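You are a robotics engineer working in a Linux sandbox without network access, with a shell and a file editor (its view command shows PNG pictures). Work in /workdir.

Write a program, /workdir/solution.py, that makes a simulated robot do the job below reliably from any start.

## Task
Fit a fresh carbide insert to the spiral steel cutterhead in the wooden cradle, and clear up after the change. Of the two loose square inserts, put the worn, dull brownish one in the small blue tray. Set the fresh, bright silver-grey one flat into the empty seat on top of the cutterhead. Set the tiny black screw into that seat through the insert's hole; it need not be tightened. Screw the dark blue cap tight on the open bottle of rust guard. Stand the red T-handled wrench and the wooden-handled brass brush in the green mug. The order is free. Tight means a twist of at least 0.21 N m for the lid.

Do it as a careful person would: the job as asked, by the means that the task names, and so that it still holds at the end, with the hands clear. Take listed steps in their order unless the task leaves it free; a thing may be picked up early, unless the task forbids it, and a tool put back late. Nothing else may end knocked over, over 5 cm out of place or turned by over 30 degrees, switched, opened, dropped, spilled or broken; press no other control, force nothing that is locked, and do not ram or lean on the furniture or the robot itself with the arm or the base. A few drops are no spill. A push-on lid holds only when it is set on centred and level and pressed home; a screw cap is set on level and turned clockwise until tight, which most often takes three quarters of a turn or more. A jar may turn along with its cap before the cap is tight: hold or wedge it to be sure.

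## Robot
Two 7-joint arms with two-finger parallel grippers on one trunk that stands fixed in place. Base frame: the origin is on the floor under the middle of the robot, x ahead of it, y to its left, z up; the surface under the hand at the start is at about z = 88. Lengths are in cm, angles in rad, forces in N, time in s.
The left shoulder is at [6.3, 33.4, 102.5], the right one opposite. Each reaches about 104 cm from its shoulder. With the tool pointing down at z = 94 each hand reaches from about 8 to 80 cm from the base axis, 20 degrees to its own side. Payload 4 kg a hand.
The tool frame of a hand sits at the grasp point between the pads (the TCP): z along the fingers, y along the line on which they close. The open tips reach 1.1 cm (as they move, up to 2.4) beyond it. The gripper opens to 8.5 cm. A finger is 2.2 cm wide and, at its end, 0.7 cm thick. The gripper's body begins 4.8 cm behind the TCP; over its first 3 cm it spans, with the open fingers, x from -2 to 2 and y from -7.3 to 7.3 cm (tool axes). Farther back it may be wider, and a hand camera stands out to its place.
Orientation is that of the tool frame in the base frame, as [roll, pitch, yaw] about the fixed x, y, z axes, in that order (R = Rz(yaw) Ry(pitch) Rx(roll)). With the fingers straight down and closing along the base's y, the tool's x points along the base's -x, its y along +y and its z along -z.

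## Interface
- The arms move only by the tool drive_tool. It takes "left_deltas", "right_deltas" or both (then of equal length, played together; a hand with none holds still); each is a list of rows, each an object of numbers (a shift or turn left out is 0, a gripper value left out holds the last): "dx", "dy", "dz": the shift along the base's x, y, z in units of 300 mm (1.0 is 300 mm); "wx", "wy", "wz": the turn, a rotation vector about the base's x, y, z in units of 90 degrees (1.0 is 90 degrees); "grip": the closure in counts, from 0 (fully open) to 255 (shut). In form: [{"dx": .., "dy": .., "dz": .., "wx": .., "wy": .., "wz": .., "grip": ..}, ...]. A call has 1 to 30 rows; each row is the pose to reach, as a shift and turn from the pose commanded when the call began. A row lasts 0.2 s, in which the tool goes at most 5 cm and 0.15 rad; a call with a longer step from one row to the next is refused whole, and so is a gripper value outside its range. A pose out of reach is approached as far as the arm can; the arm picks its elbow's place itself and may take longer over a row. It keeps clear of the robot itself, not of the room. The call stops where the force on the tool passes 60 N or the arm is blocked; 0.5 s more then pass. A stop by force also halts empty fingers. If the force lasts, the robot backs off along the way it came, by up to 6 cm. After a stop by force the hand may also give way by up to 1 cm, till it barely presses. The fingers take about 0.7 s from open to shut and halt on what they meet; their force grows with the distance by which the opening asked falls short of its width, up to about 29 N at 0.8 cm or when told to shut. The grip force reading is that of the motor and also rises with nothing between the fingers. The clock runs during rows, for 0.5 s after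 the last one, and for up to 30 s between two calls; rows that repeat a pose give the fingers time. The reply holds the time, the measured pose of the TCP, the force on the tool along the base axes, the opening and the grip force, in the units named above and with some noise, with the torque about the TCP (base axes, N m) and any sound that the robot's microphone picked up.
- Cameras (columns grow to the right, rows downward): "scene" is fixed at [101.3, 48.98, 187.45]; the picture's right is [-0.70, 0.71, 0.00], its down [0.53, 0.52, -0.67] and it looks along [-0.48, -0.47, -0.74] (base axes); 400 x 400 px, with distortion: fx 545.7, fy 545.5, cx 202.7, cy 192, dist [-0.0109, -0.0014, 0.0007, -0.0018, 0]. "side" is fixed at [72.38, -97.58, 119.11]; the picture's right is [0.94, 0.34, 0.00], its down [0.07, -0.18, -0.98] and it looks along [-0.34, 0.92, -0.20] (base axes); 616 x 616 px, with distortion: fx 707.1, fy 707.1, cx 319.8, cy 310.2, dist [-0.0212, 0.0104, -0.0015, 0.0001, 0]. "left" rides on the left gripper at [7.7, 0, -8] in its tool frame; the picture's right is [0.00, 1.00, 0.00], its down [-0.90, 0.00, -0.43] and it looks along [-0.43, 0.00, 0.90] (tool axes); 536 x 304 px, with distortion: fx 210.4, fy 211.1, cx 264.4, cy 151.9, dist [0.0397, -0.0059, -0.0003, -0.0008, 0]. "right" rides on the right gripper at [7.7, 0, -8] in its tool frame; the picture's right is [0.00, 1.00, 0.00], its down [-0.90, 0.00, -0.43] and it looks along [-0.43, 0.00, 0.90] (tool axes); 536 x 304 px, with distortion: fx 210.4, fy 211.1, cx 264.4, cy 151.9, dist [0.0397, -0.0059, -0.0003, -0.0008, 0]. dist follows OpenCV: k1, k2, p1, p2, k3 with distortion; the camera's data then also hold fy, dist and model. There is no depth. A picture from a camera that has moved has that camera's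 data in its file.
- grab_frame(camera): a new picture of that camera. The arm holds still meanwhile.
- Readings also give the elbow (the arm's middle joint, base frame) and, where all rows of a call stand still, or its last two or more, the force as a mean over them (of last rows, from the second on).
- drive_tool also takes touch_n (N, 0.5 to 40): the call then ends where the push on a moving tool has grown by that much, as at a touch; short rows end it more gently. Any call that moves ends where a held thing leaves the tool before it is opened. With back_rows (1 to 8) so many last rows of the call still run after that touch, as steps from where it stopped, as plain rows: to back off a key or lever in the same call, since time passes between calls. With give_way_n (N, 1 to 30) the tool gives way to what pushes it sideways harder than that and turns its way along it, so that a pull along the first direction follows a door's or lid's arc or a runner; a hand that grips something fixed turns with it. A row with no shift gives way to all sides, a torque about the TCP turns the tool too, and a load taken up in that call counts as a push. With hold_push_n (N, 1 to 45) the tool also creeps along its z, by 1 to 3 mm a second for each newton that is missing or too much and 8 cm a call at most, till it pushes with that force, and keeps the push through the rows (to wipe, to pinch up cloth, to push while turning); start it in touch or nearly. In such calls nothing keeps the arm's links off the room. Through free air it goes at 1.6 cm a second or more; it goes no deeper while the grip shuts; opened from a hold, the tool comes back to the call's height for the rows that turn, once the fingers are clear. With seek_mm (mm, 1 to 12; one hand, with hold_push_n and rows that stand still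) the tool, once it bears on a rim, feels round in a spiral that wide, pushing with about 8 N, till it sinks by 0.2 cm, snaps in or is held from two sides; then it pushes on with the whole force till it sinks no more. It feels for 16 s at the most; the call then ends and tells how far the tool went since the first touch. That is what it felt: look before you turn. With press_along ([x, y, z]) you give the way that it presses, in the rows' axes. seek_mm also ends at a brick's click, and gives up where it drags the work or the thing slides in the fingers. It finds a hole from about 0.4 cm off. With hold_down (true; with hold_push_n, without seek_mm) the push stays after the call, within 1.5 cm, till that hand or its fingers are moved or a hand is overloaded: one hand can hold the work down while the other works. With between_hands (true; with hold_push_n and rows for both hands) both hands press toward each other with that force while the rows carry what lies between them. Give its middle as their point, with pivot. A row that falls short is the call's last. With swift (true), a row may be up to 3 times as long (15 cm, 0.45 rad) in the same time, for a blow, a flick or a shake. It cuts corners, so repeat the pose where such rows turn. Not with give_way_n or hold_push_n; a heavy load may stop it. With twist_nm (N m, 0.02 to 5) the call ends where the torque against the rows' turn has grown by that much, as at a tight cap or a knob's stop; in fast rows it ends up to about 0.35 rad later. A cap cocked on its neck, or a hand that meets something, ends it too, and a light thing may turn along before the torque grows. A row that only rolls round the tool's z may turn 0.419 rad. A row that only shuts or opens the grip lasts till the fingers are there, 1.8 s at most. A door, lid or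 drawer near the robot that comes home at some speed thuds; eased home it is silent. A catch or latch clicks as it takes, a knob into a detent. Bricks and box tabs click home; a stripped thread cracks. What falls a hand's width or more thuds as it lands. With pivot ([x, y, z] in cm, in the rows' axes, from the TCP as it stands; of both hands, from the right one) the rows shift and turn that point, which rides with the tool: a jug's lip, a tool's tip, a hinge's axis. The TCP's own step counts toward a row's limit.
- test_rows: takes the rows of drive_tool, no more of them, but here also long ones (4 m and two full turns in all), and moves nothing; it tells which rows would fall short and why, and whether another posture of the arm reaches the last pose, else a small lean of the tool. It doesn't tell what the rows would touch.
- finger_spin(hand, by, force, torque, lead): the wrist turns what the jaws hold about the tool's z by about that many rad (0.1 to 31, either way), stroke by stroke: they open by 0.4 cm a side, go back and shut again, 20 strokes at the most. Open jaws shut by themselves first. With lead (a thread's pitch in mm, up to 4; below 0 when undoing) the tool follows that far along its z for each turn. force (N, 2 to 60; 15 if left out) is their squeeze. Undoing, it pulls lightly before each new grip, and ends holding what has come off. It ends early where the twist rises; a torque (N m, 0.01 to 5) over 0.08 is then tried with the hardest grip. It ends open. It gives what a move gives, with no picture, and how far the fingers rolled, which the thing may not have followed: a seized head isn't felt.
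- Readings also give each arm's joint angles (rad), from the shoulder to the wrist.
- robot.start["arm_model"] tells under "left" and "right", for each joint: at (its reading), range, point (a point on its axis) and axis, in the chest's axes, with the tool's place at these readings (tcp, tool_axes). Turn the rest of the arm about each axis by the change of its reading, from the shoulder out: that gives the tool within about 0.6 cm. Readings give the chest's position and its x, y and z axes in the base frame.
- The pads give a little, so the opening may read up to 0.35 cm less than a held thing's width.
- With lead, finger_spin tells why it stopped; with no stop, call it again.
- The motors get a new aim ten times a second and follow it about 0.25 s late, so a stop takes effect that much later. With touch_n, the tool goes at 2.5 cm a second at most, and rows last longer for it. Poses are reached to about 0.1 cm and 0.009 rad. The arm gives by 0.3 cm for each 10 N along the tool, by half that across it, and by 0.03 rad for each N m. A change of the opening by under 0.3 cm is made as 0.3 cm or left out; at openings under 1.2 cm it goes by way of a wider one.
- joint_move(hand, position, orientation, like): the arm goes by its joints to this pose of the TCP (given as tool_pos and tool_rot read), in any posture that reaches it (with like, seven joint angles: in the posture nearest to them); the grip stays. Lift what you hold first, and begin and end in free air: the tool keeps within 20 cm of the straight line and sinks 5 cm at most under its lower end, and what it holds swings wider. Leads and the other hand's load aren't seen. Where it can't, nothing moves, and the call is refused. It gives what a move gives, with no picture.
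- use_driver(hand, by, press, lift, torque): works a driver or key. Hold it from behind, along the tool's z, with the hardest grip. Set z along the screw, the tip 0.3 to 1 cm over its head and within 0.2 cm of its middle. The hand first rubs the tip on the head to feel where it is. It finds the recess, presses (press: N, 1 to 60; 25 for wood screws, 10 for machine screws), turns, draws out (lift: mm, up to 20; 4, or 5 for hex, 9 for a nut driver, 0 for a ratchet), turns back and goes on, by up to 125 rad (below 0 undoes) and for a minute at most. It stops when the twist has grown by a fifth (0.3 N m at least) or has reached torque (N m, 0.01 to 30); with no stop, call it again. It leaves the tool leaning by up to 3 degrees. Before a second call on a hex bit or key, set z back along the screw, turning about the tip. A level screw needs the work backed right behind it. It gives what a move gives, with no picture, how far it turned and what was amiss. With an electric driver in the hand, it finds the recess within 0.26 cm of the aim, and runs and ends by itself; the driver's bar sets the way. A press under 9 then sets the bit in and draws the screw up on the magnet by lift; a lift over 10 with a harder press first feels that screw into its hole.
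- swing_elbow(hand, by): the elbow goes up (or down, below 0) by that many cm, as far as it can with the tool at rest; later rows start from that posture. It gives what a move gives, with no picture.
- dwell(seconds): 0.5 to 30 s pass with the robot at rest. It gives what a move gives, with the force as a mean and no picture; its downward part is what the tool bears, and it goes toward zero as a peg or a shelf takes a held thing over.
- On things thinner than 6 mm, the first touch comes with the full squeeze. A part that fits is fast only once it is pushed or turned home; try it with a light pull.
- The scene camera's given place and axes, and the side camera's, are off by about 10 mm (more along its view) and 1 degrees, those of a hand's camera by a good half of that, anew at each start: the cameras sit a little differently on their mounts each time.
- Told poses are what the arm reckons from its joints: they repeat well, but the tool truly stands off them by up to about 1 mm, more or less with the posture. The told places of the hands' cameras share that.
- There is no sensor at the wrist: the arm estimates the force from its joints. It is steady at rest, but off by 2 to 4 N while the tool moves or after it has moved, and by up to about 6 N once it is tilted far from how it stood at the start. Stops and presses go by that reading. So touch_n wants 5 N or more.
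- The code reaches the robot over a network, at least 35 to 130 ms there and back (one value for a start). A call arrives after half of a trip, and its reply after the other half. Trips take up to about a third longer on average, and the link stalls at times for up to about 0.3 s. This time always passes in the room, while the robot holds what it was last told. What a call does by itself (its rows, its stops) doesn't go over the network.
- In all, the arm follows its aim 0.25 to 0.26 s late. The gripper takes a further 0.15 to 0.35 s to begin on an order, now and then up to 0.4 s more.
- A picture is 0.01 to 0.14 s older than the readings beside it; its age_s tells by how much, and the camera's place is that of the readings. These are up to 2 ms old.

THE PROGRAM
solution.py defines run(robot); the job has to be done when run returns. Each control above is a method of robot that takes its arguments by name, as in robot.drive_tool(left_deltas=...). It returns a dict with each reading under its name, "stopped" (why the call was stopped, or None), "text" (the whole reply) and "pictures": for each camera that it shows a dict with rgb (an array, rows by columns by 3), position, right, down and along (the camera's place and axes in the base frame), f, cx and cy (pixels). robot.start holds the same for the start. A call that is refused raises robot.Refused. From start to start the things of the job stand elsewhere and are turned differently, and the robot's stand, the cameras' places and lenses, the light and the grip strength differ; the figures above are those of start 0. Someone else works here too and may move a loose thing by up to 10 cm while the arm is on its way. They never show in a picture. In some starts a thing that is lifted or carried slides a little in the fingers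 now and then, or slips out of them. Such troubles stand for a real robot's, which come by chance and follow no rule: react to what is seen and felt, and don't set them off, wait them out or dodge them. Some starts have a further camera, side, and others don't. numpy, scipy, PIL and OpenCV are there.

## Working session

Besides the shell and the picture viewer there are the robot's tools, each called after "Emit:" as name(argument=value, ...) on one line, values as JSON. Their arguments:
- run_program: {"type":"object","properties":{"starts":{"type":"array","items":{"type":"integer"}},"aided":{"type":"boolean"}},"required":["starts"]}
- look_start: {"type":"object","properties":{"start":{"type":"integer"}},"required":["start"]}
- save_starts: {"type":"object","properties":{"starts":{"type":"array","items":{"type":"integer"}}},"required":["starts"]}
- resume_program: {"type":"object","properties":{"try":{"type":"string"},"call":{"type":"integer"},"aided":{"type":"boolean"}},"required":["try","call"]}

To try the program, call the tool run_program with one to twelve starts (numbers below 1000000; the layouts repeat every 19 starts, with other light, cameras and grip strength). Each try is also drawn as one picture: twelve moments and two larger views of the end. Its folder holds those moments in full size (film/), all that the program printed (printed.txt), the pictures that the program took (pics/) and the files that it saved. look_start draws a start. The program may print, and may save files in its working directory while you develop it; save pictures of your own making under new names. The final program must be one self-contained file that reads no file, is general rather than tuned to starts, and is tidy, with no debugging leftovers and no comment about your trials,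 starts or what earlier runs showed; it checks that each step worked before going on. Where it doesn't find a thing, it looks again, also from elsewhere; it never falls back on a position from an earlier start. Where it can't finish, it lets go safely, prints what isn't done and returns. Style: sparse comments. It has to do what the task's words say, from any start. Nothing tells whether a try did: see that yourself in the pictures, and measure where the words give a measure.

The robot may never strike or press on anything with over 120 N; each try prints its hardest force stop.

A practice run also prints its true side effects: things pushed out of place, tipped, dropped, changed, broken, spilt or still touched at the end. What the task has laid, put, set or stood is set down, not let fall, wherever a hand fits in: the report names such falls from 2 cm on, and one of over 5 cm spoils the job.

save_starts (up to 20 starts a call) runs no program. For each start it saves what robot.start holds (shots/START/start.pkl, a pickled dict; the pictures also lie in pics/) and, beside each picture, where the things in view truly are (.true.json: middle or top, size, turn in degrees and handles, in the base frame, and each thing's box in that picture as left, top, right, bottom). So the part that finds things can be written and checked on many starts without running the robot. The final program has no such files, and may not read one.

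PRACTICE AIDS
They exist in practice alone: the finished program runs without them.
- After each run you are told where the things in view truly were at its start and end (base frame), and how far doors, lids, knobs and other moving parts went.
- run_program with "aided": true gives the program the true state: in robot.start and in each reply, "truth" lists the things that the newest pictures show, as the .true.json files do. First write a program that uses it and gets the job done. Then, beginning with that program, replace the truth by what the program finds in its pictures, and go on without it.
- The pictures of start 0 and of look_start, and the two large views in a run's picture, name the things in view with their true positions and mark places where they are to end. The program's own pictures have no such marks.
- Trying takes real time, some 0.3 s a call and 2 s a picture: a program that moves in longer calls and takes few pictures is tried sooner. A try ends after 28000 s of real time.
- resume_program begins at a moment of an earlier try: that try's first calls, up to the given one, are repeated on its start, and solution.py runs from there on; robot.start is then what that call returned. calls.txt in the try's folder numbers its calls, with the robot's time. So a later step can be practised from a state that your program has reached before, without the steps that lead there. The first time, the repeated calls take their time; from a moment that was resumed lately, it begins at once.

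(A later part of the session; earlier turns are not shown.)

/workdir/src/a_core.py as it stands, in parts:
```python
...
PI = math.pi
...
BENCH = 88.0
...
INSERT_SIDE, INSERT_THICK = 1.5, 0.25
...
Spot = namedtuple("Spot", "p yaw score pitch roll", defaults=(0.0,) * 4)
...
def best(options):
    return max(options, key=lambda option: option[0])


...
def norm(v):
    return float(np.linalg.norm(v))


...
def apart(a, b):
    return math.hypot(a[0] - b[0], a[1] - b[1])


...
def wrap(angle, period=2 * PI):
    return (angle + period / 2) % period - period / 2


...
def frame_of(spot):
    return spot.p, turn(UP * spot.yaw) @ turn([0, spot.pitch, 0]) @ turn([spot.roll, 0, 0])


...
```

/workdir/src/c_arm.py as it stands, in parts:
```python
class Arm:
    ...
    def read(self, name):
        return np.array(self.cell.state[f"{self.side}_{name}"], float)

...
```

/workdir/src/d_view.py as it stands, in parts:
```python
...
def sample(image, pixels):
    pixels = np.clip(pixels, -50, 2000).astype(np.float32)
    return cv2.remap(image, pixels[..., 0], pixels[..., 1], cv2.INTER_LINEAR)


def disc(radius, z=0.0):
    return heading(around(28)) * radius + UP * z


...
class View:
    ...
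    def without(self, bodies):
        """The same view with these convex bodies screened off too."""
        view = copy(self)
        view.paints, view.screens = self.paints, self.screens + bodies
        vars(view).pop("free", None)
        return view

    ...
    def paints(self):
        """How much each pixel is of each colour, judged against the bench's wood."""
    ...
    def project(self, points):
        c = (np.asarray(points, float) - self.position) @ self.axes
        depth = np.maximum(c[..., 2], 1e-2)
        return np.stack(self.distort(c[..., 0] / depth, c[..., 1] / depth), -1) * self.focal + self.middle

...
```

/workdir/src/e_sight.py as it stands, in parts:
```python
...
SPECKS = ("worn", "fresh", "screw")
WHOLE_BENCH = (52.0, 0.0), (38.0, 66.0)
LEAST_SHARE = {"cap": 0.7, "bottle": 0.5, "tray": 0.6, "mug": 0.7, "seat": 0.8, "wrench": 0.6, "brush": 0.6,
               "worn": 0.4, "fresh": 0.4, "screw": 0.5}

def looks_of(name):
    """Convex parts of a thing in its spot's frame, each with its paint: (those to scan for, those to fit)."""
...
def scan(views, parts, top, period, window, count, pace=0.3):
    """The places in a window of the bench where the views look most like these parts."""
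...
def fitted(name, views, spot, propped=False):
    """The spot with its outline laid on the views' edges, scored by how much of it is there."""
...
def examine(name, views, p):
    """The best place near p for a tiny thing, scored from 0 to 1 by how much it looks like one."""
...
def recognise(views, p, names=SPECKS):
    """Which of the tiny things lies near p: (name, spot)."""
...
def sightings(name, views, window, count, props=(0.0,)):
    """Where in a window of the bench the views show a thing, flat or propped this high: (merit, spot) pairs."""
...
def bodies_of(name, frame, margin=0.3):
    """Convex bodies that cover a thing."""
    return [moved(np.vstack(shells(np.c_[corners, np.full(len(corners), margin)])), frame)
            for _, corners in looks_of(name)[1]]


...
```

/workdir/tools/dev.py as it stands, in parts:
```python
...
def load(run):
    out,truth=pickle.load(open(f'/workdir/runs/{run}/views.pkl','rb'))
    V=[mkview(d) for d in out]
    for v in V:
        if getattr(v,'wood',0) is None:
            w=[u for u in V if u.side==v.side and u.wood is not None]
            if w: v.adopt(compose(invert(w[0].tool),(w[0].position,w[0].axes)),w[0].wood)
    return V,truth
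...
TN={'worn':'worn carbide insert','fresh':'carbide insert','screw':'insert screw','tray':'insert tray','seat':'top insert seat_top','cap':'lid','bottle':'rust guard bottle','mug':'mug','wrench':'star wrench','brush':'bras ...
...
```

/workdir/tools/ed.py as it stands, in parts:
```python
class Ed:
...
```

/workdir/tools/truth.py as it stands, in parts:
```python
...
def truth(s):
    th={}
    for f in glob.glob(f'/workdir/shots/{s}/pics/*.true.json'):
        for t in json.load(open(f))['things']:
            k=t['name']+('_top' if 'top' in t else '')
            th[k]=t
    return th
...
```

View /workdir/view/a.png

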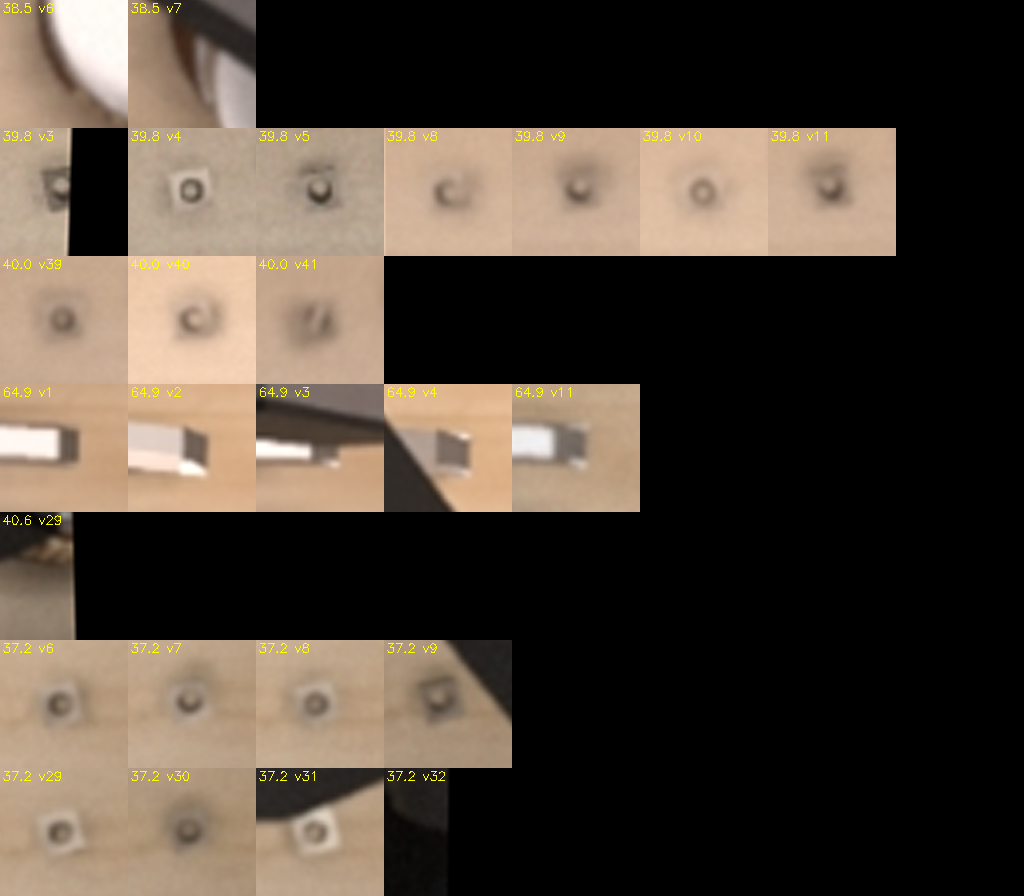

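```bash
cd /workdir/tools; cat > /tmp/stat.py <<'E'
exec(open('/workdir/tools/dev.py').read())
import pickle
def truepos(v,name):
    t=v.truth.get(TN[name]); return t and np.array(t['centre'],float)
out={}
runs=sorted(os.path.basename(os.path.dirname(f)) for f in glob.glob('/workdir/runs/05[6-9]_*/views.pkl')+glob.glob('/workdir/runs/049_*/views.pkl'))
for run in runs[int(sys.argv[1])::2]:
    V,T=load(run)
    known={k:Spot(*x) for k,x in V[12].spots.items()}
    W=[v.without([b for n in known if n not in SPECKS for b in bodies_of(n,frame_of(known[n]))]) for v in V[:12]]
    rows=[]
    for g in scan(W,looks_of('worn')[0],BENCH+INSERT_THICK,1e-6,WHOLE_BENCH,36):
        t=[k for k in SPECKS if truepos(V[11],k) is not None and apart(truepos(V[11],k),g.p)<1.0]
        n,r=recognise(W,g.p); per=[]
        for v in W:
            ring=v.project(np.array([disc(r_)+g.p for r_ in (0.3,0.9,1.6,2.0)]))
            free=sample(v.free,ring); wood=sample(v.paints['wood'],ring)
            if free[:2].mean()>0.3:
                es=[examine(k,[v],g.p) for k in SPECKS]
                per.append([free[:2].mean(),free[2].mean(),(wood[2:]*free[2:]).sum()/(free[2:].sum()+1e-6),norm(v.position-g.p),*[e.score for e in es],*[apart(e.p,g.p) for e in es]])
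        rows.append((t[0] if t else None,n,r.score,g.p,np.array(per).reshape(-1,10)))
    out[run]=rows
pickle.dump(out,open(f'/tmp/stat{sys.argv[1]}.pkl','wb'))
E
time (python3 /tmp/stat.py 0 & python3 /tmp/stat.py 1; wait); cat > /tmp/b.py <<'E'
import pickle,numpy as np
np.set_printoptions(precision=2,suppress=True,linewidth=200)
o={**pickle.load(open('/tmp/stat0.pkl','rb')),**pickle.load(open('/tmp/stat1.pkl','rb'))}
def ramp(v,a,b): return np.clip((v-a)/(b-a),0,1)
def ev(title,f):
    print('--',title)
    for k,n in enumerate(('worn','fresh','screw')):
        t=np.array([max([f(r,k,n) for r in rows if r[0]==n] or [-1]) for rows in o.values()])
        x=np.array([max([f(r,k,n) for r in rows if r[0]!=n] or [0]) for rows in o.values()])
        print(n,'true',np.sort(t)[:7],'false',np.sort(x)[-7:],'margin',np.sort(t-x)[:4])
print(len(o))
ev('now',lambda r,k,n:r[2]*(r[1]==n))
def mean(r,k,n,prior=0.3):
    a=r[4]; w=ramp(a[:,0],0.7,1.0); return (w*a[:,4+k]).sum()/(w.sum()+prior)
ev('mean',mean)
def mean2(r,k,n,prior=0.3):
    a=r[4]; w=ramp(a[:,0],0.7,1.0)*ramp(a[:,1],0.4,0.9); return (w*a[:,4+k]*ramp(a[:,2],0.3,0.7)).sum()/(w.sum()+prior)
ev('mean+wood',mean2)
print(np.sort([np.average(r[4][:,2],weights=r[4][:,1]+1e-6) for rows in o.values() for r in rows if r[0] and len(r[4])])[:12])
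E
python3 /tmp/b.py
```

```text
60
-- now
worn true [-1. -1. -1. -1. -1. -1. -1.] false [0.82 0.85 0.86 0.86 0.89 0.92 0.97] margin [-1.97 -1.92 -1.89 -1.86]
fresh true [-1. -1. -1. -1. -1. -1. -1.] false [0.98 0.98 0.99 0.99 0.99 0.99 1.  ] margin [-2.   -1.99 -1.99 -1.99]
screw true [-1. -1. -1. -1. -1. -1. -1.] false [0.98 0.98 1.   1.   1.   1.   1.  ] margin [-2. -2. -2. -2.]
-- mean
worn true [-1. -1. -1. -1. -1. -1. -1.] false [0.92 0.93 0.93 0.93 0.93 0.96 0.96] margin [-1.96 -1.96 -1.93 -1.93]
fresh true [-1. -1. -1. -1. -1. -1. -1.] false [0.94 0.94 0.94 0.94 0.94 0.95 0.96] margin [-1.96 -1.95 -1.94 -1.94]
screw true [-1. -1. -1. -1. -1. -1. -1.] false [0.91 0.91 0.92 0.94 0.94 0.95 0.95] margin [-1.95 -1.95 -1.94 -1.94]
-- mean+wood
worn true [-1. -1. -1. -1. -1. -1. -1.] false [0.92 0.93 0.93 0.93 0.93 0.95 0.95] margin [-1.95 -1.95 -1.93 -1.93]
fresh true [-1. -1. -1. -1. -1. -1. -1.] false [0.93 0.94 0.94 0.94 0.94 0.95 0.96] margin [-1.96 -1.95 -1.94 -1.94]
screw true [-1. -1. -1. -1. -1. -1. -1.] false [0.9  0.9  0.93 0.93 0.94 0.95 0.95] margin [-1.95 -1.95 -1.94 -1.93]
[0.76 0.77 0.77 0.82 0.82 0.83 0.83 0.84 0.85 0.85 0.85 0.86]
real	1m41.900s
user	3m17.746s
sys	0m1.312s
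```

```bash
cd /workdir/tools; sed -i "s/^def ramp/o={k:v for k,v in o.items() if not k.startswith('049')}\ndef ramp/" /tmp/b.py; cat >> /tmp/b.py <<'E'
for run,rows in o.items():
    for r in rows:
        for k,n in enumerate(('worn','fresh','screw')):
            m=mean2(r,k,n)
            if (r[0]==n and m<0.55) or (r[0]!=n and m>0.3): print(run,n,'is',r[0],r[3][:2],round(m,2),r[4][:,4+k],r[4][:,2])
E
python3 /tmp/b.py
```

```text
48
-- now
worn true [0.32 0.33 0.37 0.53 0.59 0.63 0.7 ] false [0.49 0.5  0.53 0.57 0.6  0.67 0.68] margin [-0.31 -0.09  0.09  0.12]
fresh true [0.58 0.68 0.69 0.7  0.72 0.82 0.87] false [0.   0.   0.   0.   0.   0.14 0.18] margin [0.58 0.68 0.69 0.7 ]
screw true [0.83 0.89 0.89 0.92 0.92 0.93 0.93] false [0.   0.   0.15 0.18 0.19 0.26 0.51] margin [0.49 0.68 0.81 0.82]
-- mean
worn true [0.62 0.67 0.69 0.71 0.73 0.74 0.75] false [0.58 0.63 0.64 0.64 0.68 0.69 0.75] margin [-0.02  0.12  0.14  0.2 ]
fresh true [0.71 0.79 0.8  0.8  0.81 0.83 0.84] false [0.14 0.16 0.19 0.21 0.25 0.25 0.29] margin [0.6  0.64 0.65 0.66]
screw true [0.38 0.42 0.71 0.73 0.77 0.77 0.79] false [0.26 0.27 0.3  0.32 0.39 0.42 0.45] margin [0.29 0.33 0.41 0.46]
-- mean+wood
worn true [0.6  0.65 0.67 0.68 0.73 0.73 0.74] false [0.41 0.42 0.44 0.44 0.52 0.54 0.61] margin [0.14 0.23 0.27 0.3 ]
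fresh true [0.75 0.8  0.8  0.81 0.82 0.83 0.84] false [0.11 0.12 0.13 0.15 0.2  0.2  0.27] margin [0.64 0.68 0.7  0.71]
screw true [0.38 0.42 0.71 0.73 0.75 0.77 0.79] false [0.17 0.2  0.22 0.22 0.25 0.26 0.32] margin [0.33 0.41 0.59 0.6 ]
[0.76 0.77 0.77 0.82 0.82 0.83 0.83 0.84 0.85 0.85 0.85 0.86]
056_start74 worn is screw [29.4 13.6] 0.52 [0.64 1.   0.5  0.   0.64] [0.79 0.74 0.73 0.83 0.74]
056_start74 screw is screw [29.4 13.6] 0.42 [1.   0.02 0.2  1.   0.  ] [0.79 0.74 0.73 0.83 0.74]
057_start82 worn is screw [44.7  1.3] 0.54 [0.09 0.64 0.64 0.62 0.58 0.81] [0.99 1.   0.99 0.99 1.   0.98]
057_start86 worn is screw [27.6 14.8] 0.41 [1.   0.4  0.74 0.21 0.2  0.63] [1. 1. 1. 1. 1. 1.]
057_start92 screw is None [51.6 61. ] 0.32 [0.68] [0.74]
057_start92 worn is None [50.1 64.6] 0.39 [0.92] [0.91]
058_start100 worn is screw [ 34.2 -30.5] 0.61 [0.86 0.77 0.66 0.41] [1.   0.98 1.   0.98]
058_start102 worn is screw [27.  19.9] 0.4 [0.07 0.67 0.98 0.   0.  ] [1.   1.   0.99 0.99 1.  ]
058_start104 worn is None [36.3 31. ] 0.37 [0.83 0.  ] [0.65 0.63]
058_start106 worn is screw [48.3 -4.1] 0.38 [0.   0.33 0.   0.44 0.59 0.67 0.75] [0.98 1.   0.99 0.99 1.   1.   1.  ]
058_start98 worn is None [ 81.3 -18.8] 0.32 [0.   0.71 0.  ] [1.   0.99 1.  ]
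059_start101 worn is screw [44.7  1.3] 0.38 [0.04 0.33 0.43 0.39 0.44 0.75] [0.99 1.   0.99 1.   1.   0.98]
059_start106 worn is screw [48.3 -4.1] 0.38 [0.   0.35 0.04 0.52 0.66 0.65 0.66] [1.   1.   0.99 0.99 1.   1.   1.  ]
059_start111 worn is screw [43.8 -1.4] 0.44 [0.   0.39 0.83 0.52 0.3  0.7 ] [1. 1. 1. 1. 1. 1.]
059_start115 worn is screw [28.5 25.3] 0.36 [0.46 0.47 0.54 0.  ] [1.   0.94 0.96 0.97]
059_start117 worn is screw [43.8 15.1] 0.38 [0.76 0.19 0.53 0.17] [1. 1. 1. 1.]
056_start73 worn is screw [43.8 -1.4] 0.4 [0.   0.4  0.19 0.63 0.67 0.67] [1. 1. 1. 1. 1. 1.]
056_start79 worn is screw [43.8 15.1] 0.37 [0.   0.88 0.17 0.21 0.34] [0.99 1.   1.   1.   1.  ]
056_start81 worn is screw [ 34.2 -30.5] 0.35 [0.68 0.34 0.16] [0.98 0.99 0.98]
057_start85 worn is None [36. 31.] 0.32 [1. 0.] [0.53 0.55]
058_start101 worn is screw [44.7  1.3] 0.35 [0.   0.18 0.33 0.26 0.55 0.89] [0.99 1.   0.99 1.   1.   0.98]
058_start107 worn is screw [ 42.9 -14.9] 0.37 [0.5  0.34 0.48 0.29] [1. 1. 1. 1.]
059_start104 worn is None [36.3 31. ] 0.42 [0.96 0.04] [0.63 0.63]
059_start112 screw is screw [29.4 13.9] 0.38 [1. 0. 0. 1. 0.] [0.77 0.75 0.76 0.79 0.71]
059_start116 worn is screw [50.4  2.5] 0.44 [0.   0.   0.26 0.   0.56 0.93 0.81] [1.   0.9  0.92 0.95 0.94 0.98 0.97]
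```

```bash
cd /workdir/tools; cat > /tmp/e.py <<'E'
import sys; sys.path.insert(0,'/workdir/tools')
from ed import Ed
R=Ed('e_sight.py')
R('''def recognise(views, p, names=SPECKS):
    """Which of the tiny things lies near p: (name, spot)."""
    guesses = [(name, examine(name, views, p)) for name in names]
''','''def poll(name, views, p):
    """As examine, but each view has its own vote, since an insert's face shines differently in each."""
    votes, weights = [(0.0, Spot(p))], 0.3
    for view in views:
        rings = view.project(np.array([disc(radius) + p for radius in (0.6, 1.6, 2.0)]))
        free, wood = sample(view.free, rings), sample(view.paints["wood"], rings)
        weight = ramp(free[0].mean(), 0.7, 1.0) * ramp(free[1].mean(), 0.4, 0.9)
        if weight > 0:
            spot, bare = examine(name, [view], p), np.average(wood[1:], weights=free[1:])
            votes.append((weight * spot.score * ramp(bare, 0.25, 0.65), spot))
            weights += weight
    return best(votes)[1]._replace(score=sum(vote for vote, _ in votes) / weights)


def recognise(views, p, names=SPECKS):
    """Which of the tiny things lies near p: (name, spot)."""
    guesses = [(name, (poll if len(views) > 1 and name != "screw" else examine)(name, views, p)) for name in names]
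''')
E
python3 /tmp/e.py; cat > /tmp/stat.py <<'E'
exec(open('/workdir/tools/dev.py').read())
import pickle
def truepos(v,name):
    t=v.truth.get(TN[name]); return t and np.array(t['centre'],float)
out={};loc=[]
runs=sorted(os.path.basename(os.path.dirname(f)) for f in glob.glob('/workdir/runs/05[6-9]_*/views.pkl'))
for run in runs[int(sys.argv[1])::2]:
    V,T=load(run)
    known={k:Spot(*x) for k,x in V[12].spots.items()}
    W=[v.without([b for n in known if n not in SPECKS for b in bodies_of(n,frame_of(known[n]))]) for v in V[:12]]
    rows=[]
    for g in scan(W,looks_of('worn')[0],BENCH+INSERT_THICK,1e-6,WHOLE_BENCH,36):
        n,r=recognise(W,g.p)
        t=[k for k in SPECKS if truepos(V[11],k) is not None and apart(truepos(V[11],k),r.p)<0.6]
        rows.append((t[0] if t else None,n,r.score,r.p,t and (apart(truepos(V[11],t[0]),r.p),math.degrees(wrap(r.yaw-math.radians(V[11].truth[TN[t[0]]]['yaw']),PI/2)))))
    out[run]=rows
    for i in range(12,len(V)-1):
        for n in ('worn','fresh'):
            ok=lambda v:v.tag.endswith(' '+n) and v.tag.split()[0] in('find','search_round') and 'sweep_bench' not in v.calls
            if ok(V[i]) and ok(V[i+1]) and not ok(V[i-1]):
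                s=sightings(n,V[i:i+2],(truepos(V[i],n)[:2],(16,16)),5); print(run,i,n,[(round(float(m),2),round(apart(x.p,truepos(V[i+1],n)),1)) for m,x in s])
pickle.dump(out,open(f'/tmp/stat{sys.argv[1]}.pkl','wb'))
E
time (python3 /tmp/stat.py 0 & python3 /tmp/stat.py 1; wait); sed -i '/^def mean(/,$d' /tmp/b.py; cat >> /tmp/b.py <<'E'
for n in ('worn','fresh'):
    e=np.array([max([(r[2],*r[4]) for r in rows if r[0]==n==r[1]]) for rows in o.values()]); print(n,np.sort(e[:,1])[-4:],np.sort(abs(e[:,2]))[-6:])
E
python3 /tmp/b.py
```

```text
059_start110 22 worn [(0.64, 0.2)]
056_start76 21 worn [(0.81, 0.1)]
056_start76 31 fresh [(0.87, 0.1)]
056_start78 26 fresh [(0.84, 0.0)]
058_start102 21 worn [(0.47, 0.1)]
058_start104 20 worn [(0.64, 0.1)]
058_start104 81 fresh [(0.84, 0.1)]
058_start106 20 worn []
058_start106 24 worn []
059_start101 29 fresh [(0.77, 0.2)]
059_start106 20 worn []
059_start106 39 worn []
059_start117 20 worn []
059_start117 36 worn []
48
-- now
worn true [0.49 0.52 0.53 0.56 0.59 0.61 0.61] false [0.   0.   0.   0.22 0.27 0.31 0.33] margin [0.33 0.37 0.48 0.49]
fresh true [0.75 0.79 0.79 0.8  0.8  0.8  0.82] false [0.   0.   0.   0.   0.   0.   0.17] margin [0.72 0.75 0.79 0.79]
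screw true [0.83 0.89 0.89 0.92 0.92 0.93 0.93] false [0.   0.   0.15 0.18 0.19 0.26 0.51] margin [0.49 0.68 0.81 0.82]
worn [0.19 0.2  0.22 0.22] [3.   3.84 5.27 5.67 6.11 6.12]
fresh [0.15 0.18 0.25 0.25] [1.26 1.33 1.54 1.56 2.21 2.39]
real	0m59.203s
user	1m51.030s
sys	0m0.929s
```

```bash
cd /workdir/tools; cat > /tmp/a.py <<'E'
exec(open('/workdir/tools/dev.py').read())
V,T=load('059_start106'); p=np.array([40,-5.7,88.25])
for vs in (V[39:41],V[39:42]):
    g=poll('worn',vs,p); print(g.score,fitted('worn',vs,g).score,[round(float(examine('worn',[v],p).score),2) for v in vs],[round(norm(v.position-p)) for v in vs])
E
python3 /tmp/a.py
```

```text
0.6759896537554202 0.5692307692307692 [0.55, 1.0] [30, 26]
0.6667917462184764 0.6404494382022472 [0.55, 1.0, 0.65] [30, 26, 34]
```

```bash
cd /workdir; sed -i 's/"worn": 0.4, "fresh": 0.4, "screw": 0.5}/"worn": 0.35, "fresh": 0.35, "screw": 0.5}/' src/e_sight.py; grep -n -A1 "^LEAST_SHARE" src/e_sight.py; tools/build.sh src/x_dev.py
```

```text
7:LEAST_SHARE = {"cap": 0.7, "bottle": 0.5, "tray": 0.6, "mug": 0.7, "seat": 0.8, "wrench": 0.6, "brush": 0.6,
8-               "worn": 0.35, "fresh": 0.35, "screw": 0.5}
1994 solution.py
```

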